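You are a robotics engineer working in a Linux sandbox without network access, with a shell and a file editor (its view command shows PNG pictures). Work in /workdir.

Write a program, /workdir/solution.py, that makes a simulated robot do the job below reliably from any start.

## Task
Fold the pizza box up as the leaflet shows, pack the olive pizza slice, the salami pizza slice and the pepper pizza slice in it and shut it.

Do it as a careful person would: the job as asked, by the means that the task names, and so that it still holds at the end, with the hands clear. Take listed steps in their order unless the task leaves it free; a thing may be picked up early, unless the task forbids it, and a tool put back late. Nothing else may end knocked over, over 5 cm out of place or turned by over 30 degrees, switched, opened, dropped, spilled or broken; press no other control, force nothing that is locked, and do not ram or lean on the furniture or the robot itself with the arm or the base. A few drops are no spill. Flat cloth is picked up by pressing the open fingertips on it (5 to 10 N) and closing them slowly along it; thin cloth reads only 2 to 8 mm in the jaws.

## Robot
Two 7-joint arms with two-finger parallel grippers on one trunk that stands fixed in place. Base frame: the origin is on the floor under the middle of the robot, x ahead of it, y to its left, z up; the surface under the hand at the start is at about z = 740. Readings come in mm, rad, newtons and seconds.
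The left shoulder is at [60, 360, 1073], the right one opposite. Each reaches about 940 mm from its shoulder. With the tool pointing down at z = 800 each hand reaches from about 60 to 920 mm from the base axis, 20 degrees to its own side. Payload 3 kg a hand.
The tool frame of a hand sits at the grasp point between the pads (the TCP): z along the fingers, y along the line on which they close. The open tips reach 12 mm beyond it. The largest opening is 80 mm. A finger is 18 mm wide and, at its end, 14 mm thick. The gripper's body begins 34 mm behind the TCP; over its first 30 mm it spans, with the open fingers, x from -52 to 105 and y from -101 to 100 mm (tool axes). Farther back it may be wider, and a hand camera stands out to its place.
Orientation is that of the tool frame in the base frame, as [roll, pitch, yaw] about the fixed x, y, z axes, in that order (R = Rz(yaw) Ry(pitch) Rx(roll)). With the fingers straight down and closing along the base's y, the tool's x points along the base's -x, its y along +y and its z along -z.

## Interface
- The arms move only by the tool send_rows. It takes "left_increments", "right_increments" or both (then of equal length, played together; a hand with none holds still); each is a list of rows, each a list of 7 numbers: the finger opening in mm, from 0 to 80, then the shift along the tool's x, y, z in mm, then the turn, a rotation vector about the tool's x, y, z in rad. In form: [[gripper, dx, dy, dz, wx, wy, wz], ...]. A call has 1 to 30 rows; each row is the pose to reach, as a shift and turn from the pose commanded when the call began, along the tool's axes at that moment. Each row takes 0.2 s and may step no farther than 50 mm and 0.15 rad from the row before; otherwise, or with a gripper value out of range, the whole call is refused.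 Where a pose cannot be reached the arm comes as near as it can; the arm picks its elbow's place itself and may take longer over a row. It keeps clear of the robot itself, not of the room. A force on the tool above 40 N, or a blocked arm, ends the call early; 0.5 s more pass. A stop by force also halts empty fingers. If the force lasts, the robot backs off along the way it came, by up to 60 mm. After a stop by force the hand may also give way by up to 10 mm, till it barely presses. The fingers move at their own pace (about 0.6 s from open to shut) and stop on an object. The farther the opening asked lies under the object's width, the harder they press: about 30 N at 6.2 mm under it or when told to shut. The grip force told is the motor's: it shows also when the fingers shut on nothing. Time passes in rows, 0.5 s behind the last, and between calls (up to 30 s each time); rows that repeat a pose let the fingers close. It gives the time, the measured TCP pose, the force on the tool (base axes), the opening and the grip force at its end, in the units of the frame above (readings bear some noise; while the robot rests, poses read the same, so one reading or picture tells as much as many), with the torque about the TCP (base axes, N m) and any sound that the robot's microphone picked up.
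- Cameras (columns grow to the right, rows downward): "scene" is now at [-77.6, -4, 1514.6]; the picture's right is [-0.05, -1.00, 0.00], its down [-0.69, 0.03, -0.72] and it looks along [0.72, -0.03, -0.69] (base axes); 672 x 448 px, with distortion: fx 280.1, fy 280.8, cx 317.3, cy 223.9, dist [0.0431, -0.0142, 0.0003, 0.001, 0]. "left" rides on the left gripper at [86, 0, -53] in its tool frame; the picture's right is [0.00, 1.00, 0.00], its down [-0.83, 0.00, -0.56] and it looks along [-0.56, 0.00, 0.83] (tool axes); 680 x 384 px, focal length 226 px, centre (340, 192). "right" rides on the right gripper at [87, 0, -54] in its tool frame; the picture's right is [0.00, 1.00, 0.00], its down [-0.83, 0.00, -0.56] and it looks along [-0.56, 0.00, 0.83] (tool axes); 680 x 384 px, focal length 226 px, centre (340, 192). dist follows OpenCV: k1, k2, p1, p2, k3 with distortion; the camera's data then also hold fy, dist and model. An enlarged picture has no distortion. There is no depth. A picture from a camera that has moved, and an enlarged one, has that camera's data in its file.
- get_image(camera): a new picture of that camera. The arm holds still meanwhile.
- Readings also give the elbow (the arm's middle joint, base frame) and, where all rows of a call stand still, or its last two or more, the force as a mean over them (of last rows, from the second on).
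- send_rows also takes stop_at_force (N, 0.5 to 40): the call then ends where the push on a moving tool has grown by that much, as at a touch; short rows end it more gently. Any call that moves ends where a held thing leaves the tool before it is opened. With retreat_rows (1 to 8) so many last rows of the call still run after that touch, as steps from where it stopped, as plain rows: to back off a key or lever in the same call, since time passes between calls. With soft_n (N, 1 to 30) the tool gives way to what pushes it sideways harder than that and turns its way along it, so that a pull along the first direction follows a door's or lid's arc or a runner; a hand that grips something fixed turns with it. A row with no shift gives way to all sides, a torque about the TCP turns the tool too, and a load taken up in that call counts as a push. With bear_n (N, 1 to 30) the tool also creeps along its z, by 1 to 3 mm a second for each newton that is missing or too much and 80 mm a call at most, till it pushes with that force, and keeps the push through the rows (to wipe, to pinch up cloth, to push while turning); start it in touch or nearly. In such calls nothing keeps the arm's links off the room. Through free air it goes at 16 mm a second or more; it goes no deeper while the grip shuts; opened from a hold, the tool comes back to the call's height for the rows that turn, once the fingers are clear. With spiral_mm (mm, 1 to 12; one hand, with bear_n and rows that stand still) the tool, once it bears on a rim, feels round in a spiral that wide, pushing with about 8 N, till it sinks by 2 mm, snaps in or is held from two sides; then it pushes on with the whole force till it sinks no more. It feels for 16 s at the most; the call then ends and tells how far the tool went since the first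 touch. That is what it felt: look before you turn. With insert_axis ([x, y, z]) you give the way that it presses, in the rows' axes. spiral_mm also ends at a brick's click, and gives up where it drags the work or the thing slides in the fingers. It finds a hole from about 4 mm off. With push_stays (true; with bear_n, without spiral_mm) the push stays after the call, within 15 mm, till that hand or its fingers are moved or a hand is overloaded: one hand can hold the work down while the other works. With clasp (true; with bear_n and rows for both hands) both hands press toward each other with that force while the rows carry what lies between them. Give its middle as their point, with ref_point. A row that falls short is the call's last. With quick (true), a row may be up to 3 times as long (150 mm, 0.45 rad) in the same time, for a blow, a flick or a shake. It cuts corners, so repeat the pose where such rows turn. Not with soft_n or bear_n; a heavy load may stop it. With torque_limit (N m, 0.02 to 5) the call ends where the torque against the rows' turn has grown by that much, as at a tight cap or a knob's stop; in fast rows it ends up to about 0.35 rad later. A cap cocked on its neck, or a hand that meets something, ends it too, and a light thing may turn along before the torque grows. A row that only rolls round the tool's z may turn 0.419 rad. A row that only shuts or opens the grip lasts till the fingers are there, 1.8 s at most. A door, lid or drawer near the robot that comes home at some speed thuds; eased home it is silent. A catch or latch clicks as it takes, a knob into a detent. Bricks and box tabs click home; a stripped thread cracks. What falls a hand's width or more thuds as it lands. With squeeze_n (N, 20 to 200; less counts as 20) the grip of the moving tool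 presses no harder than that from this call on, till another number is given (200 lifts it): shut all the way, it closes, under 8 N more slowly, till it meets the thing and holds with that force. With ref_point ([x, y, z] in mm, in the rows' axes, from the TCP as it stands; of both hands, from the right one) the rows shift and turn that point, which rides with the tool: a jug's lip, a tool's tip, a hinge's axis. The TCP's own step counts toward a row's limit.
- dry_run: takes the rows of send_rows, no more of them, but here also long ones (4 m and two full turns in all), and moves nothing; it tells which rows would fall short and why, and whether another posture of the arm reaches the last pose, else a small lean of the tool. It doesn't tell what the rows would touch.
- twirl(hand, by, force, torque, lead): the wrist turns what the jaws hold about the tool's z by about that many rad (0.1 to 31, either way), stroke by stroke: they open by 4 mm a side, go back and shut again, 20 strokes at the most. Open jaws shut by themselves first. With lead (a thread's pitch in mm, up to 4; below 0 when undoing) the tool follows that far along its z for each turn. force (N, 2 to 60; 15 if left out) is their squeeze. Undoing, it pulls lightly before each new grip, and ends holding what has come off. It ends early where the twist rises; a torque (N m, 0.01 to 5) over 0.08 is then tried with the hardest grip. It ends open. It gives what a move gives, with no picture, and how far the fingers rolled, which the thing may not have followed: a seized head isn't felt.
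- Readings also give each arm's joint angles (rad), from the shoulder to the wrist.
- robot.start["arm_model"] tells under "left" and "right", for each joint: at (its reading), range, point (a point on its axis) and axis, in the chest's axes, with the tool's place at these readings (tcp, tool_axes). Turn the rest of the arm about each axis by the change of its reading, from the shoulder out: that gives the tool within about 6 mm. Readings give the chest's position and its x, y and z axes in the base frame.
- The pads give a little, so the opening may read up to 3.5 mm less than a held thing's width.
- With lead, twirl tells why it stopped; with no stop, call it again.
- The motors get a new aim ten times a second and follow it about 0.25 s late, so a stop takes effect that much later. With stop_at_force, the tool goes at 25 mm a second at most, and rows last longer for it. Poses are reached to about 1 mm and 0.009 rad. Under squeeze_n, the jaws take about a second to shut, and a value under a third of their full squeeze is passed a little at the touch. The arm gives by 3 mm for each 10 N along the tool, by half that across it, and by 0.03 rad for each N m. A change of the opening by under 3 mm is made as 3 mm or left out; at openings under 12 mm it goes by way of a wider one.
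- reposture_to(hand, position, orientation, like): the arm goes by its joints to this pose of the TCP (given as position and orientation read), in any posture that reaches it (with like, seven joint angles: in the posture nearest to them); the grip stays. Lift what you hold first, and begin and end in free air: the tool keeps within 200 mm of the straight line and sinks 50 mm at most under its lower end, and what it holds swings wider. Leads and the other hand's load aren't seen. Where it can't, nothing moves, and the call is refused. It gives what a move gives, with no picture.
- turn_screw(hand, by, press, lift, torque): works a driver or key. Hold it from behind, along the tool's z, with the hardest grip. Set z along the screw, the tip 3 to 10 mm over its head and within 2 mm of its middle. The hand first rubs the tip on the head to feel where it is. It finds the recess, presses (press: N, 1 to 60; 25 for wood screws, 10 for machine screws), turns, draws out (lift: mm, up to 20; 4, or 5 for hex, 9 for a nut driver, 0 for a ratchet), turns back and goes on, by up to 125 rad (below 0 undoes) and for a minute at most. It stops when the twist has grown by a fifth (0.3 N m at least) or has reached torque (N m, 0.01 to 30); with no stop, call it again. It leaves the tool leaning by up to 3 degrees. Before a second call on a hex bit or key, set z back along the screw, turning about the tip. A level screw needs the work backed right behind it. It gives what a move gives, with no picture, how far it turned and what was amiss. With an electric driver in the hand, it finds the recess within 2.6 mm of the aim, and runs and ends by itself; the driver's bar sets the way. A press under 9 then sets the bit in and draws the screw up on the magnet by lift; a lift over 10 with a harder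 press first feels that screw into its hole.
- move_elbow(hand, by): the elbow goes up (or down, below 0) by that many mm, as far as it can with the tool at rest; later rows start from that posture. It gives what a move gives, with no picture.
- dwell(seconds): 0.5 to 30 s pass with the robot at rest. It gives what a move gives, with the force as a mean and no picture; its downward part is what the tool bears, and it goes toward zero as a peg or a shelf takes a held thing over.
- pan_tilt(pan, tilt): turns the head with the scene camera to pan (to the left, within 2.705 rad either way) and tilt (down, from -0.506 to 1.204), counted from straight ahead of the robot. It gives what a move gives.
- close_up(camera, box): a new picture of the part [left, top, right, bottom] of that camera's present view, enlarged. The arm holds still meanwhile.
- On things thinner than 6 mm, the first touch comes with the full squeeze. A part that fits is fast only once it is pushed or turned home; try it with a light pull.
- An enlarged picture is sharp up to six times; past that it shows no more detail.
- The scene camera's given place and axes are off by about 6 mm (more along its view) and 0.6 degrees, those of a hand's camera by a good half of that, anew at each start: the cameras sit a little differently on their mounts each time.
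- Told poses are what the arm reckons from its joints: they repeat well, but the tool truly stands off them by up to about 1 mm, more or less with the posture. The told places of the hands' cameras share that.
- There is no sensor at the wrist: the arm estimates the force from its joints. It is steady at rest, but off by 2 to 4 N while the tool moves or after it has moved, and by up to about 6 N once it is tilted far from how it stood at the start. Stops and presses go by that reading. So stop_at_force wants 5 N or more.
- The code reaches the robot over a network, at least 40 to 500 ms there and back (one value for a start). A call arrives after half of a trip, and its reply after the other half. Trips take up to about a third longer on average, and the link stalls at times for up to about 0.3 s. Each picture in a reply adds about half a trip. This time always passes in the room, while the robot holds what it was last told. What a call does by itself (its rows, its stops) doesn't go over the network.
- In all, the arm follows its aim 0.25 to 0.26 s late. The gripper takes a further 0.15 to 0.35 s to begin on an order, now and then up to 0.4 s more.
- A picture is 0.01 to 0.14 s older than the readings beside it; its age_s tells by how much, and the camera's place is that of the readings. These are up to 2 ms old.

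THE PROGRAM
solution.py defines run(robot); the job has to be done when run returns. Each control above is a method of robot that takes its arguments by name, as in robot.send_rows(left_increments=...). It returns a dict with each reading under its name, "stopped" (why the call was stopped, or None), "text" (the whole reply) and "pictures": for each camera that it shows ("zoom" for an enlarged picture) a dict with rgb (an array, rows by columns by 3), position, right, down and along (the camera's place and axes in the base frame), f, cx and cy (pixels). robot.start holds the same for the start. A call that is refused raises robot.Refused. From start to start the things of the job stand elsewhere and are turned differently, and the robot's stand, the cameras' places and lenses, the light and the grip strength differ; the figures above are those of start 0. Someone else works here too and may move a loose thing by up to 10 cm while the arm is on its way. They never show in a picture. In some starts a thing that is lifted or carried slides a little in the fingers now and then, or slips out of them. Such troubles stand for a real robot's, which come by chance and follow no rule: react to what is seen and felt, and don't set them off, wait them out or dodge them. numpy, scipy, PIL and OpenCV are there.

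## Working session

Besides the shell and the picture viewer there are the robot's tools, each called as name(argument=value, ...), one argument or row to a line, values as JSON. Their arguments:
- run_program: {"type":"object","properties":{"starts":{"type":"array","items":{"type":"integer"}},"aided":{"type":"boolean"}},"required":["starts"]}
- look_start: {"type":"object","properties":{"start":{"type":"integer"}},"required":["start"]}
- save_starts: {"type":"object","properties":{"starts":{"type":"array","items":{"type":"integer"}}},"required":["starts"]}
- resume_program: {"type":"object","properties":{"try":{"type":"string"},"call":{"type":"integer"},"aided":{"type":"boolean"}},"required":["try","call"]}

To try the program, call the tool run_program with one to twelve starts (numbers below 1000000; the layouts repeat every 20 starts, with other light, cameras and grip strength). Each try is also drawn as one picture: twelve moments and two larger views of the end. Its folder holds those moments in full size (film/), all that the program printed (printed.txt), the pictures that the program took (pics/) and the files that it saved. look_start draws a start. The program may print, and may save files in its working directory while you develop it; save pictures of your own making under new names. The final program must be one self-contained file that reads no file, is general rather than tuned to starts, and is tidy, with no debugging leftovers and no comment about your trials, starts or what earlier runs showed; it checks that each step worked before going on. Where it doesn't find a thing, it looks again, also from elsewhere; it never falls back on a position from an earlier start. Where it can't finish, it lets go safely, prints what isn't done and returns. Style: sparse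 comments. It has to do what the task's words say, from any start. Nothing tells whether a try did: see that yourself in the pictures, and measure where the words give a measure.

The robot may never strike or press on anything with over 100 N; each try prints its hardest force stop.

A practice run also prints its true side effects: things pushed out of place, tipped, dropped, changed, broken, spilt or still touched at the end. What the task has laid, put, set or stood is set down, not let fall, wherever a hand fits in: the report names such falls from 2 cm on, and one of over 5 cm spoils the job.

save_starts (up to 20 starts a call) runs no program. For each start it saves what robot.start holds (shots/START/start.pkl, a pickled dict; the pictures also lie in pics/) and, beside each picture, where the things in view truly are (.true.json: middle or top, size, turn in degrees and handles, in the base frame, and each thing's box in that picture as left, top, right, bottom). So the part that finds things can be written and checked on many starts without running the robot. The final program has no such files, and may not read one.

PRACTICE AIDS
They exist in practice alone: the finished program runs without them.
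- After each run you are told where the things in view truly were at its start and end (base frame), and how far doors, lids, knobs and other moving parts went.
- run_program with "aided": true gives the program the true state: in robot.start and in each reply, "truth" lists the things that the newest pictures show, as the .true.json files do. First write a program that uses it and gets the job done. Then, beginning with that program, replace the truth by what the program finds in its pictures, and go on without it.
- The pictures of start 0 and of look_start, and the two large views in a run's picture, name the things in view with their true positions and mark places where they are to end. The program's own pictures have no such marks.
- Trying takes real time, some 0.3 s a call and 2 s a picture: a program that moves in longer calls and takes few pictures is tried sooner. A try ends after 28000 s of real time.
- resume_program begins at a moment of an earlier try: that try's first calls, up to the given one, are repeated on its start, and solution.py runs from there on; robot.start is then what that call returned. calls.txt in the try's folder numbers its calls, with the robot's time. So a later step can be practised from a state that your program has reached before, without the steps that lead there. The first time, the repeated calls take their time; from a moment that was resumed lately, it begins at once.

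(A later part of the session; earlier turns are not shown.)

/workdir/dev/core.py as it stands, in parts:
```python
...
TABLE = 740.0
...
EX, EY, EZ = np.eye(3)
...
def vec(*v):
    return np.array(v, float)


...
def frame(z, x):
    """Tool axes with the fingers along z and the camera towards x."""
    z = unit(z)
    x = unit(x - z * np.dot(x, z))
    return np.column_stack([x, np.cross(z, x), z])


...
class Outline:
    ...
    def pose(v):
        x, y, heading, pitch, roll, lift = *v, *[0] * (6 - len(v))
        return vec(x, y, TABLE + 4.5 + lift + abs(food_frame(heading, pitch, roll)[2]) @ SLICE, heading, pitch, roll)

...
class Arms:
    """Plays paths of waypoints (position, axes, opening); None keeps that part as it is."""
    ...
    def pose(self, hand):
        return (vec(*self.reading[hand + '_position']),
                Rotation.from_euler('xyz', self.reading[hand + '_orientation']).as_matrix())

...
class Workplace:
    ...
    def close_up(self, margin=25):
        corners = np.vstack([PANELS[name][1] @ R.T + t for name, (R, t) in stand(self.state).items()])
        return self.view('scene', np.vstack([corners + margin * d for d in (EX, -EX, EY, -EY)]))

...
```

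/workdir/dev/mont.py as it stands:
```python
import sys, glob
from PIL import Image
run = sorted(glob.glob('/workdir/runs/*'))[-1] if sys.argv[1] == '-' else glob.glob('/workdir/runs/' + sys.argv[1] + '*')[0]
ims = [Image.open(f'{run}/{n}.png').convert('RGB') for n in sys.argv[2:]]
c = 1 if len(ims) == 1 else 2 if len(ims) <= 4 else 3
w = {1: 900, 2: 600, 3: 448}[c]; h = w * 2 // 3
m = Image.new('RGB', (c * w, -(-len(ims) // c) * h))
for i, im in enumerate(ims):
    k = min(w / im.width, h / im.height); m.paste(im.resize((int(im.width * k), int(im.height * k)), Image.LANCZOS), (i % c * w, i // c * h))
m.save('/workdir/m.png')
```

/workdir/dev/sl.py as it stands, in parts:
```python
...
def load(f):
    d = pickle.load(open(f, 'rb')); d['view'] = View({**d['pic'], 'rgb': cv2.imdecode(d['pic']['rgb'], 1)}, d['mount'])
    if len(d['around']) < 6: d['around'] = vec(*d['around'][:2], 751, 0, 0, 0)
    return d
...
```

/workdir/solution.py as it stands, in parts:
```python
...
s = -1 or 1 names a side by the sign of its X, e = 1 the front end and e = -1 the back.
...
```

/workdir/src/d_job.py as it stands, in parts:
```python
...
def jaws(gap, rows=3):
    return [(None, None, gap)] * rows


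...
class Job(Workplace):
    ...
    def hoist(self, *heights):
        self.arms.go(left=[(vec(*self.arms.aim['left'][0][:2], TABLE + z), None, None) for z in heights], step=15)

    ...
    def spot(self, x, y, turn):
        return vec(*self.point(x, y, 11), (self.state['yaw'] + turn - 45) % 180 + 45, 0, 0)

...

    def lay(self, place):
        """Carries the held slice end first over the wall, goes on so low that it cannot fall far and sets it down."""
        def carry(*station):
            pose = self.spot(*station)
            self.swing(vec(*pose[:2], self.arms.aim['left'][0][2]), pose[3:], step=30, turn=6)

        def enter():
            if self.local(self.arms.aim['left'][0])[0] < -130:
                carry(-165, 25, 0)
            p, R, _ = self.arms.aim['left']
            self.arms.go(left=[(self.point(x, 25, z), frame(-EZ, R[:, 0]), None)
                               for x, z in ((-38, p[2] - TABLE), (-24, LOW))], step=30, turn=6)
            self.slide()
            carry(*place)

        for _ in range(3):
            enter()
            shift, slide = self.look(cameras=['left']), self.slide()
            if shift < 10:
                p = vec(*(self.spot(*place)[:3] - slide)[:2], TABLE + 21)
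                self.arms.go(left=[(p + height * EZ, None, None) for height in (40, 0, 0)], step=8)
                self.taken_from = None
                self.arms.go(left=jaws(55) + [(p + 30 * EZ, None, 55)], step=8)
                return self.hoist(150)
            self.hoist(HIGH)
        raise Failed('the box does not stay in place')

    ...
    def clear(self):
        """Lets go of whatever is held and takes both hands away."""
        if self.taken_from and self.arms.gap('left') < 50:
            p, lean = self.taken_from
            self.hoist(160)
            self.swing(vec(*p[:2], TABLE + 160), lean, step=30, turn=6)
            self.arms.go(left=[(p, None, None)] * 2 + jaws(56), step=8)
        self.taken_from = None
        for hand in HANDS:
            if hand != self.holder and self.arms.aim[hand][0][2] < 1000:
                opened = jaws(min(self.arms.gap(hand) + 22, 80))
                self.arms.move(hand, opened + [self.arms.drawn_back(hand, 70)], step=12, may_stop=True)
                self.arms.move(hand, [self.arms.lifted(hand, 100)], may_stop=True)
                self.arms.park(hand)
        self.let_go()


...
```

```bash
cd /workdir; R=runs/086_start14212; ls $R | head -20; grep -n -i "stop" $R/calls.txt | head; sed -n '178,262p' $R/calls.txt | cut -c1-110 | awk '{printf "%s | ", $0} END {print ""}' | cut -c1-3000; ls $R/pics | grep png | tail -62 | tr '\n' ' '
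```

```text
calls.txt
film
film.png
pics
printed.txt
solution.py
178 438.1 s send_rows | 179 439.4 s send_rows | 180 442.1 s reposture_to | 181 442.2 s close_up | 182 442.5 s get_image | 183 442.8 s get_image | 184 447.3 s reposture_to | 185 447.5 s close_up | 186 450.9 s close_up | 187 451.3 s close_up | 188 454.6 s send_rows | 189 454.7 s get_image | 190 456.0 s send_rows | 191 456.1 s get_image | 192 458.5 s send_rows | 193 459.8 s send_rows | 194 461.1 s send_rows | 195 461.9 s send_rows | 196 462.7 s send_rows | 197 463.6 s send_rows | 198 465.3 s send_rows | 199 467.2 s send_rows | 200 468.6 s send_rows | 201 469.9 s send_rows | 202 470.1 s get_image | 203 471.4 s send_rows | 204 471.6 s close_up | 205 471.9 s get_image | 206 475.8 s get_image | 207 477.9 s send_rows | 208 480.2 s send_rows | 209 482.3 s send_rows | 210 484.9 s reposture_to | 211 485.0 s close_up | 212 488.7 s close_up | 213 489.1 s close_up | 214 492.3 s send_rows | 215 492.5 s get_image | 216 493.7 s send_rows | 217 493.9 s get_image | 218 495.8 s send_rows | 219 497.1 s send_rows | 220 498.1 s send_rows | 221 499.0 s send_rows | 222 499.7 s send_rows | 223 500.6 s send_rows | 224 501.9 s send_rows | 225 503.4 s send_rows | 226 504.2 s send_rows | 227 505.1 s send_rows | 228 506.0 s send_rows | 229 507.3 s send_rows | 230 508.8 s send_rows | 231 509.7 s send_rows | 232 510.6 s send_rows | 233 511.4 s send_rows | 234 513.1 s send_rows | 235 514.4 s send_rows | 236 516.3 s send_rows | 237 516.5 s get_image | 238 520.5 s send_rows | 239 520.6 s close_up | 240 520.9 s get_image | 241 524.2 s get_image | 242 526.4 s send_rows | 243 528.9 s send_rows | 244 531.0 s send_rows | 245 534.1 s reposture_to | 246 534.3 s close_up | 247 538.0 s close_up | 248 538.3 s close_up | 249 541.8 s send_rows | 250 542.0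 s get_image | 251 543.2 s send_rows | 252 543.4 s get_image | 253 545.2 s send_rows | 254 546.5 s send_rows | 255 547.6 s send_rows | 256 548.2 s send_rows | 257 549.1 s send_rows | 258 550.0 s send_rows | 259 551.3 s send_rows | 260 552.7 s send_rows | 261 553.6 s send_rows | 262 554.5 s send_rows | 
118_zoom.png 119_left.png 127_zoom.png 138_zoom.png 139_right.png 147_zoom.png 148_right.png 152_zoom.png 164_zoom.png 165_right.png 171_zoom.png 172_right.png 175_zoom.png 180_zoom.png 188_zoom.png 190_zoom.png 191_zoom.png 192_zoom.png 194_left.png 196_left.png 206_left.png 208_zoom.png 209_left.png 210_left.png 219_zoom.png 220_left.png 221_right.png 223_zoom.png 224_zoom.png 225_zoom.png 228_left.png 230_left.png 241_left.png 243_zoom.png 244_left.png 245_left.png 251_zoom.png 252_zoom.png 253_zoom.png 255_left.png 257_left.png 278_left.png 280_zoom.png 281_left.png 282_left.png 288_zoom.png 289_zoom.png 290_zoom.png 292_left.png 294_left.png 315_left.png 317_zoom.png 318_left.png 319_left.png 324_zoom.png 325_zoom.png 326_zoom.png 328_zoom.png 339_zoom.png 342_zoom.png 343_right.png 349_zoom.png 
```

```bash
cd /workdir && R=runs/086_start14212; sed -n '158,180p' $R/calls.txt | awk '{printf "%s | ", $0} END {print ""}'; python3 dev/mont.py 086_start14212 pics/191_zoom pics/194_left pics/196_left pics/206_left pics/209_left pics/210_left pics/219_zoom pics/224_zoom pics/228_left; python3 -c "
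from PIL import Image; print(Image.open('/workdir/m.png').size)"; for n in 194 196 206 209 210; do python3 -c "
import json; d=json.load(open('$R/pics/${n}_left.json')); print($n, d.get('position'))"; done
```

```text
158 402.8 s get_image | 159 404.1 s send_rows | 160 404.3 s get_image | 161 406.1 s send_rows | 162 407.4 s send_rows | 163 408.7 s send_rows | 164 409.6 s send_rows | 165 410.5 s send_rows | 166 412.2 s send_rows | 167 414.1 s send_rows | 168 416.1 s send_rows | 169 416.2 s get_image | 170 417.6 s send_rows | 171 417.8 s close_up | 172 418.1 s get_image | 173 421.9 s get_image | 174 424.2 s send_rows | 175 426.9 s send_rows | 176 429.9 s send_rows | 177 435.4 s send_rows | 178 438.1 s send_rows | 179 439.4 s send_rows | 180 442.1 s reposture_to | 
(1344, 894)
194 [759.0, 314.7, 922.4]
196 [757.3, 314.8, 857.6]
206 [682.2, 65.3, 854.6]
209 [597.6, 39.6, 855.7]
210 [597.6, 39.6, 855.4]
```

View /workdir/m.png

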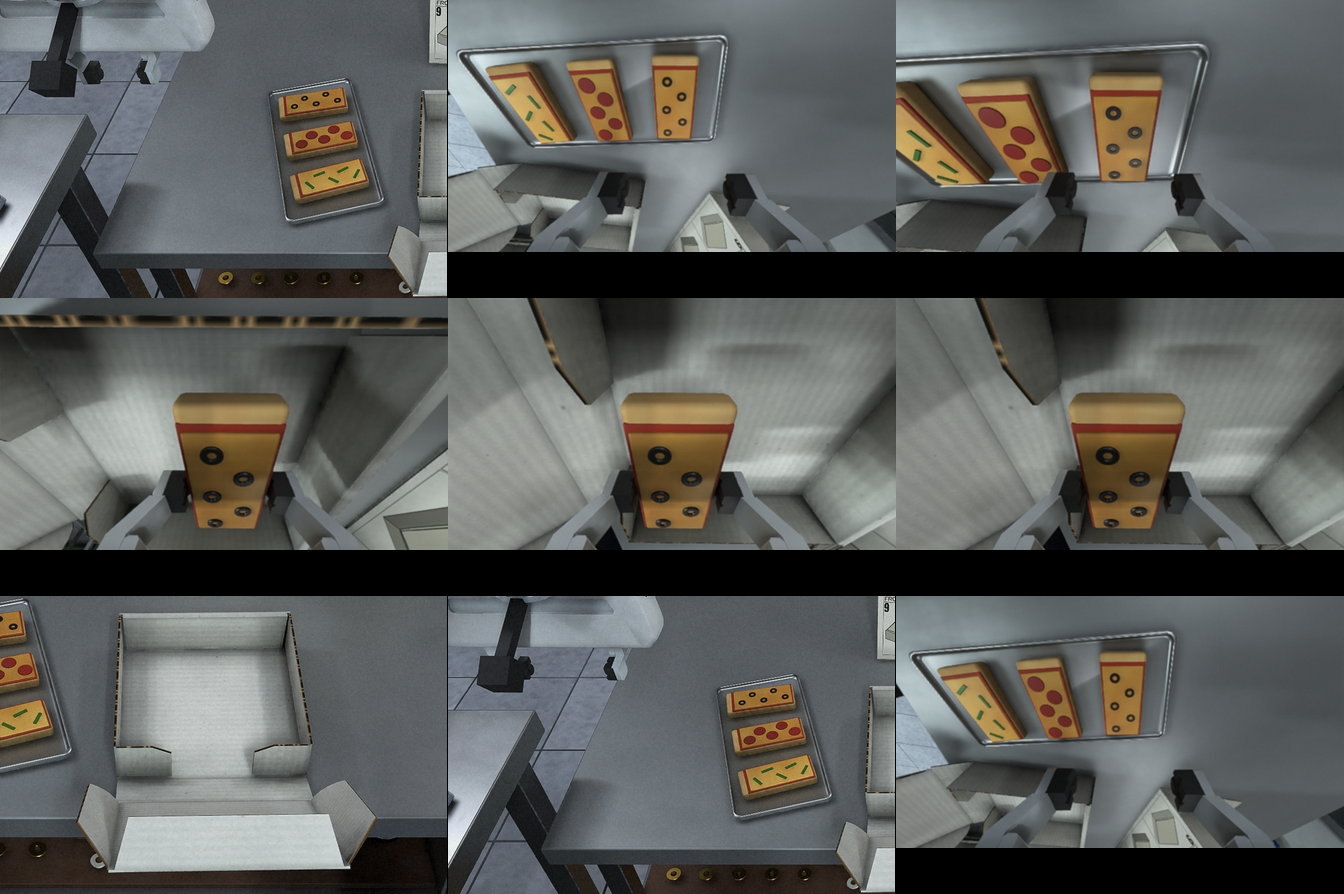

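```bash
cd /workdir && cat > dev/probe_touch.py <<'E'

from PIL import Image
def run(robot):
    np.set_printoptions(precision=1, suppress=True)
    print(robot.start['text'][:420].replace('\n', ' | '))
    a = Arms(robot); p, R = a.pose('left'); a.aim['left'] = p, frame(-EZ, R[:, 0]), 46
    def go(dy, z, tag=''):
        ok = a.go(left=[(vec(p[0], p[1] + dy, TABLE + z), None, None)] * 2, step=3, may_stop=True); r = a.reading
        print(dy, z, vec(*r['left_position']), vec(*r['left_ft_force']), r['left_wrist_torque'], r['left_finger_gap'], r['left_finger_force'], '' if ok else 'STOP')
    for z in (30, 25, 23, 22, 21, 20, 19): go(0, z)
    Image.fromarray(robot.close_up(camera='scene', box=[250, 160, 400, 260])['pictures']['zoom']['rgb']).save('t.png')
    go(0, 30)
E
cat dev/core.py dev/probe_touch.py > solution.py
```

```text
(no output)
```

resume_program(
  try="086_start14212",
  call=174,
)

```text
start 14212: the program ran to its end; ended at 435 s after 9 calls; force stops 1, the hardest at 40 N; side effects: pizza olive is still touched; picture: runs/087_start14212/film.png
truly, at the start (base frame, mm): pizza box middle [678.0, -199.0, 741.0], turned 171.0 degrees; olive pizza slice middle [778.0, 232.0, 753.0], turned 103.0 degrees; pizza box inside top [678.0, -200.0, 743.0], turned 171.0 degrees; salami pizza slice middle [697.0, 208.0, 753.0], turned 106.0 degrees; pepper pizza slice middle [616.0, 185.0, 753.0], turned 109.0 degrees; pizza box right side middle [552.0, -179.0, 741.0], turned to 0.0 degrees (shut 90.0, open 0.0); pizza box right back ear middle [532.0, -309.0, 741.0], turned to 0.0 degrees (shut 90.0, open 0.0); pizza box right front ear middle [573.0, -48.0, 741.0], turned to -0.0 degrees (shut 90.0, open 0.0); pizza box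 back wall middle [657.0, -329.0, 741.0], turned to -0.0 degrees (shut 90.0, open 0.0); pizza tray middle [697.0, 208.0, 745.0], turned 106.0 degrees; pizza box front wall middle [699.0, -68.0, 741.0], turned to -0.0 degrees (shut 90.0, open 0.0); pizza box wall top middle [703.0, -39.0, 741.0], turned to -0.0 degrees (shut 90.0, open 0.0); pizza box inner wall middle [707.0, -11.0, 741.0], turned to 0.0 degrees (shut 90.0, open 0.0); pizza box right lid wing middle [521.0, -440.0, 741.0], turned to 0.0 degrees (shut 90.0, open 0.0); pizza box left side middle [804.0, -218.0, 741.0], turned to 0.0 degrees (shut 90.0, open 0.0); pizza box lid middle [638.0, -455.0, 741.0], turned to 0.0 degrees (shut 90.0, open 0.0)
truly, at the end (base frame, mm): pizza box middle [659.0, -45.0, 741.0], turned 91.0 degrees; olive pizza slice middle [600.0, -46.0, 762.0], turned 91.0 degrees; pizza box inside top [657.0, -45.0, 743.0], turned 91.0 degrees; salami pizza slice middle [697.0, 208.0, 753.0], turned 106.0 degrees; pepper pizza slice middle [616.0, 185.0, 753.0], turned 109.0 degrees; pizza box back wall middle [528.0, -47.0, 751.0], turned to 22.7 degrees (shut 90.0, open 0.0); pizza box left back ear middle [556.0, -120.0, 767.0], turned to 89.5 degrees (shut 90.0, open 0.0); pizza box right back ear middle [554.0, 27.0, 767.0], turned to 89.3 degrees (shut 90.0, open 0.0); pizza box left side middle [660.0, -146.0, 767.0], turned to 89.2 degrees (shut 90.0, open 0.0); pizza box right side middle [657.0, 57.0, 767.0], turned to 89.1 degrees (shut 90.0, open 0.0); pizza box inner wall middle [758.0, -43.0, 768.0], turned to 89.9 degrees (shut 90.0, open 0.0); pizza box wall top middle [762.0, -43.0, 793.0], turned to 89.3 degrees (shut 90.0, open 0.0); pizza box front wall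 middle [765.0, -43.0, 767.0], turned to 89.4 degrees (shut 90.0, open 0.0); pizza box left front ear middle [763.0, -115.0, 767.0], turned to 89.6 degrees (shut 90.0, open 0.0); pizza box right front ear middle [761.0, 30.0, 767.0], turned to 89.6 degrees (shut 90.0, open 0.0); pizza box lid middle [424.0, -49.0, 822.0], turned to 14.2 degrees (shut 90.0, open 0.0)
truly, parts that move: pizza box right side turns from 90 (shut) to 0 (open) degrees: 0 at the start, 0 to 90.1 on the way, 89.1 at the end; pizza box right back ear turns from 90 (shut) to 0 (open) degrees: 0 at the start, 0 to 151 on the way, 89.3 at the end; pizza box right front ear turns from 90 (shut) to 0 (open) degrees: -0 at the start, -0.5 to 146 on the way, 89.6 at the end; pizza box back wall turns from 90 (shut) to 0 (open) degrees: -0 at the start, -4.1 to 28.7 on the way, 22.7 at the end; pizza box front wall turns from 90 (shut) to 0 (open) degrees: -0 at the start, -0.7 to 91 on the way, 89.4 at the end; pizza box wall top turns from 90 (shut) to 0 (open) degrees: -0 at the start, -0 to 97 on the way, 89.3 at the end; pizza box inner wall turns from 90 (shut) to 0 (open) degrees: 0 at the start, 0 to 103.5 on the way, 89.9 at the end; pizza box right lid wing turns from 90 (shut) to 0 (open) degrees: 0 at the start, 0 to 52.7 on the way, 51.6 at the end
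time_s: 424.2 | left_position: [600.8, -49.1, 761.6] | left_orientation: [3.138, 0.002, 1.588] | left_ft_force: [-1.8, 1.1, 0.2] | left_wrist_torque: [0.03, -0.25, 0.05] | left_finger_gap: 46.2 | left_finger_force: 2.4 | left_joint angles: [0.49, 0.85, 0.173, 1.644, -0.211, 0.661, -0.78] | left_elbow: [310.1, 210.0, 1220.1] | right_position: [480.0, -420.1, 1059.7] | right_orientation: [3.138, 0.0, -3.14] | right_ft_force: [-1.2, 0.0, 0.0
0 30 [600.5 -48.9 769.7] [-0.2  0.3 -0.4] [0.09, -0.05, -0.04] 46.2 1.9 
0 25 [600.9 -48.8 764.7] [-1.8  0.2  0.1] [0.03, -0.23, 0.09] 46.4 2.0 
0 23 [600.9 -49.  762.8] [-1.3  0.3 -0.2] [0.04, -0.15, 0.09] 46.2 2.8 
0 22 [601.  -49.1 762.5] [-1.5  0.3  2. ] [0.04, -0.13, 0.09] 46.2 1.7 
0 21 [601.  -49.1 761.1] [-2.3  0.9  3.1] [0.02, -0.16, 0.1] 46.2 2.5 
0 20 [600.9 -49.2 760.4] [-1.6  0.3  2.5] [0.01, -0.15, 0.08] 46.2 1.8 
0 19 [601.  -48.8 759.3] [-1.4  0.6  2.4] [0.01, -0.1, 0.11] 46.2 1.9 
0 30 [600.6 -48.7 769.5] [-1.1  0.8  0.7] [-0.09, -0.23, 0.0] 46.8 4.1
```

```bash
cd /workdir && python3 - <<'E'
p='src/d_job.py'; s=open(p).read()
def rep(a,b):
    global s
    assert s.count(a)==1,(s.count(a),a); s=s.replace(a,b)
rep('''                p = vec(*(self.spot(*place)[:3] - slide)[:2], TABLE + 21)
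                self.arms.go(left=[(p + height * EZ, None, None) for height in (40, 0, 0)], step=8)
                self.taken_from = None
                self.arms.go(left=jaws(55) + [(p + 30 * EZ, None, 55)], step=8)
                return self.hoist(150)
''','''                self.set_down(vec(*(self.spot(*place)[:3] - slide)[:2], TABLE + 21))
                return self.hoist(150)
''')
rep('''    def lay(self, place):''','''    def set_down(self, p):
        self.arms.go(left=[(p + height * EZ, None, None) for height in (40, 9, 6, 4, 2.5, 1, 0, 0)], step=8)
        self.taken_from = None
        self.arms.go(left=jaws(55) + [(p + 30 * EZ, None, 55)], step=8)

    def lay(self, place):''')
rep('''            self.arms.go(left=[(p, None, None)] * 2 + jaws(56), step=8)
''','''            self.set_down(p)
''')
open(p,'w').write(s)
E
python3 dev/build.py final && cp solution.py bak/final088.py && rm -rf bak/src088 && cp -r src bak/src088 && md5sum solution.py && grep -c "probe\|pickle" solution.py; sed -n '/def clear/,/self.let_go()/p' solution.py; ls runs/086_start16414/pics | grep png | sed -n '38,80p' | tr '\n' ' '
```

```text
0692e1f95045da76c824d27257727daa  solution.py
0
    def clear(self, points):
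        """Which points no arm hides."""
        ok = np.ones(len(points), bool)
        ray = points - self.eye
        for a, b, radius in self.blockers:
            balls = np.linspace(a, b, int(np.linalg.norm(b - a) / (.6 * radius)) + 2) - self.eye
            k = np.clip(ray @ balls.T / (ray ** 2).sum(1)[:, None], 0, 1)
            ok &= (np.linalg.norm(k[..., None] * ray[:, None] - balls, axis=2) > radius).all(1)
        return ok

    def steps(self, spread):
        """For twelve directions, where the picture darkens that way within `spread` pixels."""
        if 0 not in self.maps:
            gx, gy = (cv2.Sobel(self.light, cv2.CV_32F, *d) / -8 for d in ((1, 0), (0, 1)))
            size = np.hypot(gx, gy)
            along = [gx * float(cos(a)) + gy * float(sin(a)) for a in range(0, 360, 30)]
            self.maps[0] = np.array([np.clip(g * 16 - .15, 0, 1) * (g > .9 * size) for g in along], np.float32)
        if spread not in self.maps:
            disc = cv2.getStructuringElement(cv2.MORPH_ELLIPSE, (2 * spread + 1,) * 2)
            self.maps[spread] = np.array([cv2.blur(cv2.dilate(m, disc), (3, 3)) for m in self.maps[0]])
        return self.maps[spread]

    def response(self, uv, normal, either, spread):
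        way = np.round(np.degrees(np.arctan2(normal[:, 1], normal[:, 0])) / 30).astype(int)
        ok = self.inside(uv, 1)
        u, v = np.moveaxis(np.round(uv * ok[..., None]).astype(int), -1, 0)
        maps = self.steps(spread)
        return np.where(ok, np.maximum(maps[way % 12, v, u], maps[(way + 6 * either) % 12, v, u]), .3)


class Outline:
    """The card's edges that a view should show in a given state.

    The picture darkens along an edge's normal; cut edges show as dark strips. Where `either`
    is set, the face may be in shade and the step may go either way.
    """

    def __init__(self, view, state):
        self.view = view
        R, t = self.panels(state)
        point = np.einsum('nij,nj->ni', R[OWNER], POINT) + t[OWNER]
        tangent, out = (np.einsum('nij,nj->ni', R[OWNER], v) for v in (TANGENT, OUTWARD))
        face = FACE[:, None] * R[OWNER, :, 2]
        sight = unit(view.eye - point)
        across = unit(np.cross(tangent, sight))
        across *= np.sign((across * out).sum(1))[:, None]
        scale = np.linalg.norm(view.project(point + across) - view.project(point), axis=1)
        width = 2 * HALF * scale * (face * across).sum(1)
        strip = ((out * sight).sum(1) > 0) & (abs(width) > .8)
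        lit = face[:, 2] > .95
        behind = (across * np.einsum('nij,nj->ni', R[PARENT], OUTWARD)).sum(1)
        ok = np.where(FACE == 0, behind < -.1, (face * sight).sum(1) > 0) & ((across * out).sum(1) > .1)
        ok |= strip & (face[:, 2] > -.95)
        across[strip] *= -np.sign(width[strip, None])
        offset = HALF * np.where(FACE[:, None] == 0, across, face)
        point += offset
        uv = view.project(point)
        along = view.project(point + tangent) - uv
        normal = unit(along[:, ::-1] * (1, -1))
        normal *= np.sign(((view.project(point + across) - uv) * normal).sum(1))[:, None]
        keep = np.flatnonzero(ok & view.inside(uv) & (np.linalg.norm(along, axis=1) > .2))
        keep = keep[view.clear(point[keep])]
        for k, name in enumerate(NAMES):
            start, way = (point[keep] - t[k]) @ R[k], sight[keep] @ R[k]
            reach = (HALF - start[:, 2]) / np.where(abs(way[:, 2]) < 1e-3, 1e-3, way[:, 2])
            inward, limit = BORDERS[name]
            hit = ((start + reach[:, None] * way) @ inward.T > limit - 1).all(1)
            keep = keep[~(hit & (reach > 1) & (OWNER[keep] != k) & (PARENT[keep] != k))]
        self.owner, self.uv, self.normal, self.point, self.scale, self.either = (
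            a[keep] for a in (OWNER, uv, normal, point, scale, ~strip & ~lit))
        self.local = POINT[keep] + np.einsum('nji,nj->ni', R[self.owner], offset[keep])

    def snap(self, reach):
        """Offset along each normal to the likeliest step, and whether there is one."""
        at = np.arange(-reach - 1, reach + 1.1, .5)
        line = self.uv[:, None] + at[:, None] * self.normal[:, None]
        side = self.normal[:, None, ::-1] * (1.3, -1.3)
        profile = sum(self.view.sample(self.view.light, line + k * side) for k in (-1, 0, 1)) / 3
        fall, at = profile[:, :-2] - profile[:, 2:], at[2:-2]
        fall[self.either] = abs(fall[self.either])
        a, b, c = fall[:, :-2], fall[:, 1:-1], fall[:, 2:]
        merit = (b >= a) * (b > c) * (b > .014) * np.minimum(b, .09) * np.exp(-(at / reach) ** 2)
        best = np.arange(len(line)), merit.argmax(1)
        return at[best[1]] + .25 * (a - c)[best] / np.minimum((a - 2 * b + c)[best], -1e-6), merit[best] > 0

    @staticmethod
    def panels(state):
        return (np.array(column) for column in zip(*map(stand(state).get, NAMES)))

    def slide(self, state):
        """How far each edge point moves along its normal in another state."""
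        R, t = self.panels(state)
        uv = self.view.project(np.einsum('nij,nj->ni', R[self.owner], self.local) + t[self.owner])
        return ((uv - self.uv) * self.normal).sum(1)


def search_pose(view, state, reach, turn, step, panels=NAMES):
    """The best place of the card, taken as rigid and judged by those panels, on a grid round its present one."""
    edges = Outline(view, state)
    every = np.flatnonzero(np.isin(edges.owner, [NAMES.index(name) for name in panels]))
    if len(every) < 20:
        return state
    every = every[::max(len(every) // 180, 1)]
    middle = edges.point.mean(0)
    points, normal, either = edges.point[every] - middle, edges.normal[every], edges.either[every]
    grid = np.arange(-reach, reach + step / 2, step)
    shifts = np.stack(np.broadcast_arrays(grid[:, None], grid[None], 0), -1).reshape(-1, 3)
    spread = int(np.ceil(.6 * step * np.median(edges.scale)))
    best = -1, 0, shifts[0]
    for a in np.linspace(-turn, turn, 2 * int(turn / (.3 * step)) + 3):
        Q = rot(EZ, a)
        uv = view.project(points @ Q.T + middle + shifts[:, None])
        score = view.response(uv, normal @ Q[:2, :2], either, spread).mean(1)
        score -= .02 * ((shifts ** 2).sum(1) / reach ** 2 + (a / turn) ** 2)
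        if score.max() > best[0]:
            best = score.max(), a, shifts[score.argmax()]
    _, a, shift = best
    x, y, _ = rot(EZ, a) @ (vec(state['x'], state['y'], TABLE) - middle) + middle + shift
    return {**state, 'x': x, 'y': y, 'yaw': state['yaw'] + a}


def merit(views, state):
    edges = [Outline(view, state) for view in views]
    return sum((e.view.response(e.uv, e.normal, e.either, 2) - .4).sum() for e in edges)


def search_angle(views, state, name, reach):
    """The crease angle, within reach of the expected one, that the pictures bear out best."""
    step = 1 if name in ('back', 'lid') else 3
    best = max(np.arange(-reach, reach + step / 2, step),
               key=lambda a: merit(views, {**state, name: state[name] + a}) - 2.5 * (a / reach) ** 2)
    return {**state, name: state[name] + best}


def refine(views, state, expected, doubt, mounts=(), reaches=(6, 4, 3, 2, 2)):
    """Robust fit of the state to the edges; mounts lists (mount error, its doubt) to be fitted along."""
    state, free = dict(state), list(doubt)
    weight = 1 / np.concatenate([list(doubt.values()), *[d for _, d in mounts]]) ** 2
    for reach in reaches:
        H = np.diag(weight)
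        g = weight * np.concatenate([[expected[k] - state[k] for k in free], *[-m for m, _ in mounts]])
        for view in views:
            edges = Outline(view, state)
            if len(edges.uv) < 3:
                continue
            offset, found = edges.snap(reach)
            J = [edges.slide({**state, k: state[k] + .1}) * 10 for k in free]
            for mount, _ in mounts:
                for i in range(6):
                    mount[i] += .1
                    J.append(edges.slide(state) * 10)
                    mount[i] -= .1
            J = np.array(J)
            w = found / (1 + (offset / (.4 * reach)) ** 2) ** 2 / (1 + edges.scale ** 2)
            H += (J * w) @ J.T
            g += (J * w) @ offset
        change = np.linalg.solve(H, g)
        for k, d in zip(free, change):
            state[k] += d
        for (mount, _), d in zip(mounts, change[len(free):].reshape(-1, 6)):
            mount += d
    return state


def agreement(views, state):
    """Share and number of the expected edge points that the pictures show."""
    hits = []
    for view in views:
        edges = Outline(view, state)
        if len(edges.uv):
            offset, found = edges.snap(3)
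            hits.extend(found & (abs(offset) < .8 + edges.scale))
    return np.mean(hits) if hits else 0, sum(hits)


def table_edge(views, state):
    """x of the table's near edge: the one straight step that all views agree on."""
    xs, ys = np.arange(400., 640), np.arange(-420., 260, 4)
    points = np.stack(np.broadcast_arrays(xs[:, None], ys[None], TABLE), -1)
    R, t = stand(state)['base']
    local = (points - t) @ R
    bare = (abs(local[..., 0]) > 158) | (abs(local[..., 1] + 92) > 315)
    total = np.zeros(len(xs))
    for view in views:
        step = np.gradient(view.plan(view.light, xs, ys, TABLE), axis=0)
        seen = bare & view.inside(view.project(points))
        total += [min(abs(np.median(row[ok])), .06) if ok.sum() > 12 else 0 for row, ok in zip(step, seen)]
    return xs[np.convolve(total, np.hanning(7), 'same').argmax()]


# A slice's pose is its middle and the three angles of food_frame.
KINDS = ('olive', 'salami', 'pepper')
SLICE = vec(50.5, 22.7, 6.1)  # half the length, width and height of its outline
OPENING = 60
FINGER = (0, 12), (7, 12), (14, 12), (14, 0), (20, -15), (26, -30)
HAND = vec(*[(x, k * (OPENING / 2 + y), z) for x in (-9, 9) for k in (-1, 1) for y, z in FINGER],
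           *product((-30, 30), range(-100, 101, 10), (-34,)), *product(range(-52, 106, 12), (-20, 20), (-34,)))


def disc(size):
    return cv2.getStructuringElement(cv2.MORPH_ELLIPSE, (size, size))


def food_frame(camera, pitch=0, roll=0):
    """Fingers down and the camera towards that heading, then leant."""
    return rot(EZ, camera) * (1, -1, -1) @ rot(EY, pitch) @ rot(EX, roll)


def slice_corners(pose):
    return (2 * np.indices((2, 2, 2)).reshape(3, -1).T - 1) * SLICE @ food_frame(*pose[3:]).T + pose[:3]


def overlap(a, b, margin):
    a, b = ((tuple(pose[:2]), tuple(2 * SLICE[:2] + margin), pose[3]) for pose in (a, b))
    return cv2.rotatedRectangleIntersection(a, b)[0] != cv2.INTERSECT_NONE


def food_colours(view, points, ratio):
    """Red and green at a grid of points, against the picture's grey, and where the colour is that of pizza."""
    grey = np.median(view.rgb[::4, ::4], (0, 1))
    r, g, b = np.moveaxis((view.sample(view.rgb, view.project(points)) + 12.) / (grey + 12), -1, 0).astype(np.float32)
    return r, g, np.maximum(r, g) > ratio * b


def fit_slice(view, plane, rim, topping):
    """The pose whose outline in that plane runs along the rim and round the topping, or None. It is flat if that fits."""
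    def pose(v):
        x, y, heading, pitch, roll, lift = *v, *[0] * (6 - len(v))
        return vec(x, y, TABLE + 4.5 + lift + abs(food_frame(heading, pitch, roll)[2]) @ SLICE, heading, pitch, roll)

    def outline(v):
        rays = (slice_corners(pose(v)) - view.eye) @ axes
        corners = (eye - rays * eye[2] / rays[:, 2:])[:, :2]
        corners = corners[cv2.convexHull(np.float32(corners), returnPoints=False)[:, 0]]
        return corners, np.roll(corners, -1, 0) - corners

    def gaps(v):
        corners, sides = outline(v)
        normals = unit(sides)[:, ::-1] * (1, -1)
        out = (np.vstack([rim, topping]) @ normals.T - (corners * normals).sum(1)).max(1)
        return np.r_[out[:len(rim)], np.maximum(out[len(rim):], 0), v[3:] / vec(5, 2, 1.5)[:len(v) - 3]]

    def solve(*v):
        bounds = vec((-np.inf, -np.inf, -np.inf, -70, -30, -3), (np.inf, np.inf, np.inf, 70, 30, 20))[:, :len(v)]
        for scale in (8, 2):
            fit = least_squares(gaps, v, bounds=bounds, loss='cauchy', f_scale=scale, max_nfev=20)
            v = fit.x
        return fit

    def traced(fit):
        met = rim[abs(fit.fun[:len(rim)]) < 3]
        length = np.minimum(np.linalg.norm(np.diff(met, axis=0), axis=1), 5).sum()
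        return min(length / np.linalg.norm(outline(fit.x)[1], axis=1).sum(), len(met) / len(rim))

    axes = food_frame(*plane[3:])
    eye = (view.eye - plane[:3]) @ axes
    middle, (length, width), heading = cv2.minAreaRect(np.float32(rim))
    start = *plane[:2] + axes[:2, :2] @ middle, plane[3] - heading - 90 * (width > length)
    fit = solve(*start)
    if traced(fit) < .85:
        leant = min((solve(*v, pitch, 0, 0) for v in (start, fit.x) for pitch in (-45, -15, 15, 45)), key=lambda f: f.cost)
        fit = leant if traced(leant) > traced(fit) + .12 else fit
    return pose(fit.x) if traced(fit) > .55 else None


def find_slices(view, plane, reach):
    """kind -> pose of the slices that the view shows whole, near to a pose and roughly in its plane."""
    points = grid(range(-reach, reach), range(-reach, reach), 0) @ food_frame(*plane[3:]).T + plane[:3]
    r, g, food = food_colours(view, points, 1.45)
    shown = np.uint8(view.inside(view.project(points), 1))
    food = shown & food
    shown = cv2.erode(shown, disc(5), borderValue=0)
    cv2.drawContours(food, cv2.findContours(food, cv2.RETR_EXTERNAL, cv2.CHAIN_APPROX_SIMPLE)[0], -1, 1, -1)
    food = cv2.morphologyEx(food, cv2.MORPH_OPEN, disc(9))
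    toppings = np.zeros((3, *food.shape), np.uint8)
    toppings[1] = cv2.morphologyEx(np.uint8(g < .55 * r) & food, cv2.MORPH_OPEN, disc(11))
    dark = np.uint8(r < .72 * cv2.morphologyEx(r, cv2.MORPH_CLOSE, disc(15))) & cv2.erode(food, disc(5))
    count, marks, stats, _ = cv2.connectedComponentsWithStats(dark)
    for i in range(1, count):
        mark = marks == i
        green = g[mark].sum() / r[mark].sum()
        if stats[i, 4] > 25 and stats[i, 2:4].max() < 28 and green > .6:
            toppings[2 if green > .92 else 0, mark] = 1
    found = {}
    for contour in cv2.findContours(food, cv2.RETR_EXTERNAL, cv2.CHAIN_APPROX_NONE)[0]:
        here = toppings & cv2.drawContours(0 * food, [contour], 0, 1, -1)
        shares = here.sum((1, 2)) / (400, 1100, 350)
        rim = contour[::3, 0, ::-1]
        kinds = np.flatnonzero((shares > max(.45 * shares.max(), .2)) & shown[tuple(rim.T)].all())
        gaps = [cv2.distanceTransform(1 - here[k], cv2.DIST_L2, 3)[tuple(rim.T)] for k in kinds]
        for k, gap in zip(kinds, gaps):
            own = rim[gap <= np.min(gaps, 0)]
            pose = fit_slice(view, plane, own - reach, np.argwhere(here[k])[::25] - reach) if 45 < len(own) < 220 else None
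            if pose is not None:
                found[KINDS[k]] = pose
    return found


def grasp_plan(pose, ground, offsets=(0, 10)):
    """The TCP and angles of the plainest left-hand grasp that is within reach and clear of the `ground`, or None."""
    shoulder = vec(*SHOULDER['left'])
    outward = np.degrees(np.arctan2(*(pose[:3] - shoulder)[1::-1]))
    plans = []
    for flip, tilt, roll, offset in product((1, -1), np.arange(-20, 26, 2.5), (0, -2.5, 2.5, -5, 5),
                                            np.outer(offsets, (1, -1)).flat):
        turn = (pose[3] + 90 - 90 * flip - outward + 20) % 360 - 20
        lean = vec(outward + turn, *flip * pose[4:] + (tilt, roll))
        cost = abs(lean - (135, 0, 0)) @ (.04, .6, 1) + .4 * abs(tilt) + 2 * abs(roll) + 1.5 * abs(offset)
        plans += [(cost, lean, offset)] * int(turn < 288)
    for _, lean, offset in sorted(plans, key=lambda plan: plan[0]):
        R = food_frame(*lean)
        p = pose[:3] + food_frame(*pose[3:]) @ (offset, 0, -9.4)
        lift = max((ground(HAND @ R.T + p) - HAND @ R[2]).max() - p[2], 0)
        wrist = p + lift * EZ - 207 * R[:, 2] - shoulder
        if lift < 4 and np.hypot(wrist @ R[:, 2], np.linalg.norm(np.cross(wrist, R[:, 2])) - 88) < 714:
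            return p + lift * EZ, lean
    return None


# ---------------------------------------------------------------- moving

class Arms:
    """Plays paths of waypoints (position, axes, opening); None keeps that part as it is."""

    PARK = {'left': (480, 330, 1060), 'right': (480, -420, 1060)}

    def __init__(self, robot):
        self.robot, self.reading, self.clicks = robot, robot.start, 0
        self.aim = {hand: (*self.pose(hand), min(self.gap(hand), 80)) for hand in HANDS}

    def pose(self, hand):
        return (vec(*self.reading[hand + '_position']),
                Rotation.from_euler('xyz', self.reading[hand + '_orientation']).as_matrix())

    def gap(self, hand):
        return max(self.reading[hand + '_finger_gap'], 0)

    def capsules(self, camera):
        """The arms as (end, end, radius), less what is behind that camera."""
        out = []
        for hand in HANDS:
            (p, R), gap = self.pose(hand), self.gap(hand) / 2
            parts = [((0, k * (gap + 7), 4), (0, k * (gap + 13), -34), 16) for k in (-1, 1)]
            if hand != camera:
                parts += [((0, -75, -65), (0, 75, -65), 38), ((-30, 0, -65), (95, 0, -62), 26),
                          ((0, 0, -110), (0, 0, -260), 62)]
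                model, joints = self.robot.start['arm_model'][hand], []
                Q, t = np.eye(3), vec(*self.reading['chest position'])
                for point, axis, a, b in zip(*map(model.get, ('point', 'axis', 'at')), self.reading[hand + '_joint angles']):
                    joints.append(Q @ point + t)
                    Q = Q @ rot(axis, np.degrees(b - a))
                    t = joints[-1] - Q @ point
                out += [(joints[3], joints[5], 105), (joints[5], joints[6], 70)]
            out += [(p + R @ a, p + R @ b, radius) for a, b, radius in parts]
        return out

    def lifted(self, hand, by, gap=None):
        return self.aim[hand][0] + by * EZ, None, gap

    def drawn_back(self, hand, by, gap=None):
        p, R, _ = self.aim[hand]
        return p - by * R[:, 2], None, gap

    def fill(self, paths, step, turn):
        """Waypoints in small steps, the hands keeping pace with each other."""
        now = {hand: self.aim[hand] for hand in paths}
        poses = []
        for i in range(max(map(len, paths.values()))):
            goal = {h: [a if b is None else b for a, b in zip(now[h], path[min(i, len(path) - 1)])]
                    for h, path in paths.items()}
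            shift = {h: goal[h][0] - now[h][0] for h in paths}
            swing = {h: Rotation.from_matrix(now[h][1].T @ goal[h][1]).as_rotvec() for h in paths}
            n = int(np.ceil(max(1, *[max(np.linalg.norm(shift[h]) / step, np.degrees(np.linalg.norm(swing[h])) / turn)
                                     for h in paths]) - 1e-4))
            poses += [{h: (now[h][0] + k * shift[h], now[h][1] @ cv2.Rodrigues(k * swing[h])[0], goal[h][2])
                       for h in paths} for k in np.arange(1, n + 1) / n]
            now = poses[-1]
        return poses

    def rows(self, poses):
        return {hand + '_increments': [
            [float(gap), *((p - self.aim[hand][0]) @ self.aim[hand][1]).tolist(),
             *Rotation.from_matrix(self.aim[hand][1].T @ R).as_rotvec().tolist()]
            for p, R, gap in (pose[hand] for pose in poses)] for hand in poses[0]}

    def go(self, left=None, right=None, step=40, turn=8, may_stop=False, **options):
        """Returns True when the path was played to its end; a stop is a failure unless may_stop."""
        paths = {hand: path for hand, path in zip(HANDS, (left, right)) if path}
        poses = self.fill(paths, step, turn)
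        while poses:
            part, poses = poses[:30], poses[30:]
            self.reading = self.robot.send_rows(**self.rows(part), **options)
            self.clicks += str(self.reading.get('heard')).count('click')
            stop = self.reading['stopped']
            row = int(re.search(r'row (\d+)|$', stop).group(1) or 1) if stop else len(part)
            self.aim.update(part[min(row, len(part)) - 1])
            short = [h for h in paths if h + ' hand out of reach' in self.reading['text']]
            miss = max([np.linalg.norm(self.pose(h)[0] - self.aim[h][0]) for h in short], default=0)
            for hand in paths if stop else short if miss > 1.5 else ():
                self.aim[hand] = (*self.pose(hand), self.aim[hand][2])
            if stop and 'left the tool' in stop:
                rest = part[row:] + poses or part[-1:]
                poses = self.fill({h: [pose[h] for pose in rest] for h in paths}, step, turn)
            elif stop or miss > 5:
                if may_stop:
                    return False
                raise Failed(stop or 'a pose is out of reach')
        return True

    def move(self, hand, path, **options):
        return self.go(**{hand: path}, **options)

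    def park(self, *hands):
        for hand in hands:
            p = vec(*self.PARK[hand])
            self.reading = self.robot.reposture_to(hand=hand, position=p.tolist(), orientation=[np.pi, 0, np.pi],
                                                   like=[0, 0, 0, 2.2, 0, 1.0, 0])
            self.aim[hand] = p, DOWN, self.aim[hand][2]


# ---------------------------------------------------------------- the job

NEAR, FAR = ('side', -1), ('side', 1)
SPOTS = (0, -60, 0), (40, 30, 90), (-40, 30, 90)
HIGH, LOW = 84, 62  # TCP heights at which a slice is carried over the wall and inside the box
FRONTS = [{'front': a, 'top': b, 'inner': c, ('ear', -1, 1): d, ('ear', 1, 1): d} for a, b, c, d in (
    (35, 0, 0, 81), (50, 52, 20, 82), (50, 48, 52, 82), (90, 80, 100, 90), (89.5, 88.5, 91, 90))]
LIDS = [{'back': a, 'lid': b, ('wing', -1): c, ('wing', 1): c} for a, b, c in (
    (0, 0, 0), (14, 5, 0), (27, 13, 0), (27, 13, 52), (48, 42, 52), (88, 66, 88), (90, 78, 88), (90, 89, 88))]


def springback(fold):
    """Where a fresh crease comes to rest after that fold."""
    return float(np.interp(fold, (0, 43, 70, 92, 108, 120, 144, 162, 172), (0, 19, 34, 46, 53, 62, 78, 88, 96)))


def between(*stations):
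    return [a + k * (b - a) for a, b in zip(vec(*stations), stations[1:]) for k in arc(0, 1, 5 / max(*abs(b - a), 5))]


def distance(a, b):
    return np.linalg.norm([k * (a[name] - b[name]) for name, k in zip(POSE, (1, 1, 3))])


def jaws(gap, rows=3):
    return [(None, None, gap)] * rows


class Workplace:
    """What is known of the box, and the ways to look at it and to hold it."""

    def __init__(self, robot):
        self.robot, self.arms = robot, Arms(robot)
        self.mounts = {camera: np.zeros(6) for camera in ('scene', *HANDS)}
        self.state = {'x': 690, 'y': -90, 'yaw': 0, **dict.fromkeys(NAMES[1:], 0.)}
        self.fixed, self.laid, self.handle = set(), {}, 75
        self.wide = self.edge = self.tray_side = self.holder = self.taken_from = None

    def view(self, camera, around=None):
        """A new picture; with `around`, a close-up from the head that takes in those points."""
        if around is None:
            picture = self.robot.get_image(camera=camera)['pictures'][camera]
        else:
            uv = np.clip(self.wide.project(around), 0, vec(*self.wide.light.shape[::-1]))
            box = [int(v) for v in (*uv.min(0), *uv.max(0))]
            picture = self.robot.close_up(camera=camera, box=box)['pictures']['zoom']
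        return View(picture, self.mounts[camera], self.arms.capsules(camera))

    def close_up(self, margin=25):
        corners = np.vstack([PANELS[name][1] @ R.T + t for name, (R, t) in stand(self.state).items()])
        return self.view('scene', np.vstack([corners + margin * d for d in (EX, -EX, EY, -EY)]))

    def look(self, doubts=None, cameras=(), shapes=({},)):
        """Measures where the box is and how its panels stand, starting from each of the shapes it may have.

        Returns how far the box is from where it was.
        """
        def fit(state, expected):
            for name in sorted(doubt, key=NAMES.index):
                if doubt[name] >= 3:
                    state = search_angle(views, {**state, name: expected[name]}, name, 2.5 * doubt[name])
            return refine(views, state, state, {'x': 5, 'y': 5, 'yaw': 2, **doubt})

        def rivals(guess, wide):
            starts = [guess]
            for panels in (TRAY, NAMES):
                rough = [guess, search_pose(views[0], guess, 126, 30, 6, panels)] if wide else [guess]
                for start in (search_pose(views[0], state, 12, 4, 2, panels) for state in rough):
                    if all(distance(start, other) > 3.5 for other in starts):
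                        starts.append(start)
            return [fit(start, guess) for start in starts]

        doubt = {**dict.fromkeys(NAMES[1:], 1.5), 'back': 3, **(doubts or {})}
        doubt = {name: doubt[name] for name in doubt if name not in self.fixed}
        before = self.state
        for again in (False, True):
            views = [self.close_up(130 if again else 25), *map(self.view, HANDS if again else cameras)]
            fits = [state for shape in shapes for state in rivals(before | shape, again or not self.holder)]
            best = max(fits, key=partial(merit, views))
            best = max(best, fit(search_pose(views[0], best, 12, 4, 2), best), key=partial(merit, views))
            share, count = agreement(views, best)
            if share > (.58 if again else .68) and count > 40:
                self.state = best
                return distance(best, before)
        raise Failed('the box is not seen as it should be')

    def approach(self, move, doubts=None, cameras=()):
        """Makes a move that aims at the box, and again if the box has shifted meanwhile."""
        for _ in range(4):
            move()
            if self.look(doubts, cameras) < 10:
                return
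        raise Failed('the box does not stay in place')

    def fix(self, angles):
        self.state.update(angles)
        self.fixed |= set(angles)

    def point(self, *p):
        R, t = stand(self.state)['base']
        return R @ p + t

    def local(self, points):
        R, t = stand(self.state)['base']
        return (points - t) @ R

    def way(self, *d):
        return rot(EZ, self.state['yaw']) @ d

    def at(self, point, R, gap=None, tip=(0, 0, 0), panel='base', angles=None):
        """The waypoint that puts the tool's point `tip` on a point of a panel, given as on the flat blank."""
        Q, t = stand({**self.state, **(angles or {})})[panel]
        return Q @ (point - R @ tip) + t, Q @ R, gap

    def astride(self, name, along, camera):
        """Waypoints with the fingers over a panel's free edge, by crease angle, opening and distance from the crease."""
        p, d = CREASES[name]
        return lambda angle, gap, r, lift=0, angles=None: self.at(
            p + along + r * d + lift * EZ, frame(-d, camera), gap, panel=name, angles={name: angle, **(angles or {})})

    def wall(self, hand):
        return self.astride(NEAR, self.handle * EY, EY) if hand == 'left' else self.astride(NEAR, -70 * EY, -EY)

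    def pinch(self, hand, waypoint):
        self.arms.move(hand, [waypoint] * 2 + jaws(0), step=12)
        if not 1.2 < self.arms.gap(hand) < 7:
            raise Failed('the card is not between the fingers')

    def hold(self, hand, angle=None):
        """Takes the near side wall with that hand and stands it at the angle."""
        def wall(*station):
            return self.wall(hand)(*station)

        def reach():
            self.handle = 75 if np.linalg.norm(self.point(-102, 75, 333) - SHOULDER['left']) < 785 else -40
            turning = self.state['yaw'] < -45 and self.arms.aim[hand][1][0, 0] < 0
            self.arms.move(hand, [(wall(90, 40, 200)[0], frame(-EZ, EY), 40)] * int(turning)
                           + [wall(max(self.state[NEAR], 65), 40, 130)])

        if self.holder != hand or self.arms.gap(hand) < 1.2:
            self.let_go()
    def clear(self):
        """Lets go of whatever is held and takes both hands away."""
        if self.taken_from and self.arms.gap('left') < 50:
            p, lean = self.taken_from
            self.hoist(160)
            self.swing(vec(*p[:2], TABLE + 160), lean, step=30, turn=6)
            self.set_down(p)
        self.taken_from = None
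        for hand in HANDS:
            if hand != self.holder and self.arms.aim[hand][0][2] < 1000:
                opened = jaws(min(self.arms.gap(hand) + 22, 80))
                self.arms.move(hand, opened + [self.arms.drawn_back(hand, 70)], step=12, may_stop=True)
                self.arms.move(hand, [self.arms.lifted(hand, 100)], may_stop=True)
                self.arms.park(hand)
        self.let_go()
167_zoom.png 168_right.png 172_zoom.png 176_zoom.png 184_zoom.png 187_zoom.png 188_zoom.png 189_zoom.png 191_left.png 193_left.png 195_left.png 205_left.png 207_zoom.png 208_left.png 209_zoom.png 210_left.png 211_right.png 212_left.png 218_zoom.png 219_zoom.png 220_zoom.png 222_left.png 224_left.png 226_left.png 245_left.png 247_zoom.png 248_left.png 249_left.png 255_zoom.png 256_zoom.png 257_zoom.png 259_left.png 261_left.png 270_left.png 274_zoom.png 275_left.png 276_left.png 280_zoom.png 281_left.png 282_right.png 284_zoom.png 285_zoom.png 286_zoom.png 
```

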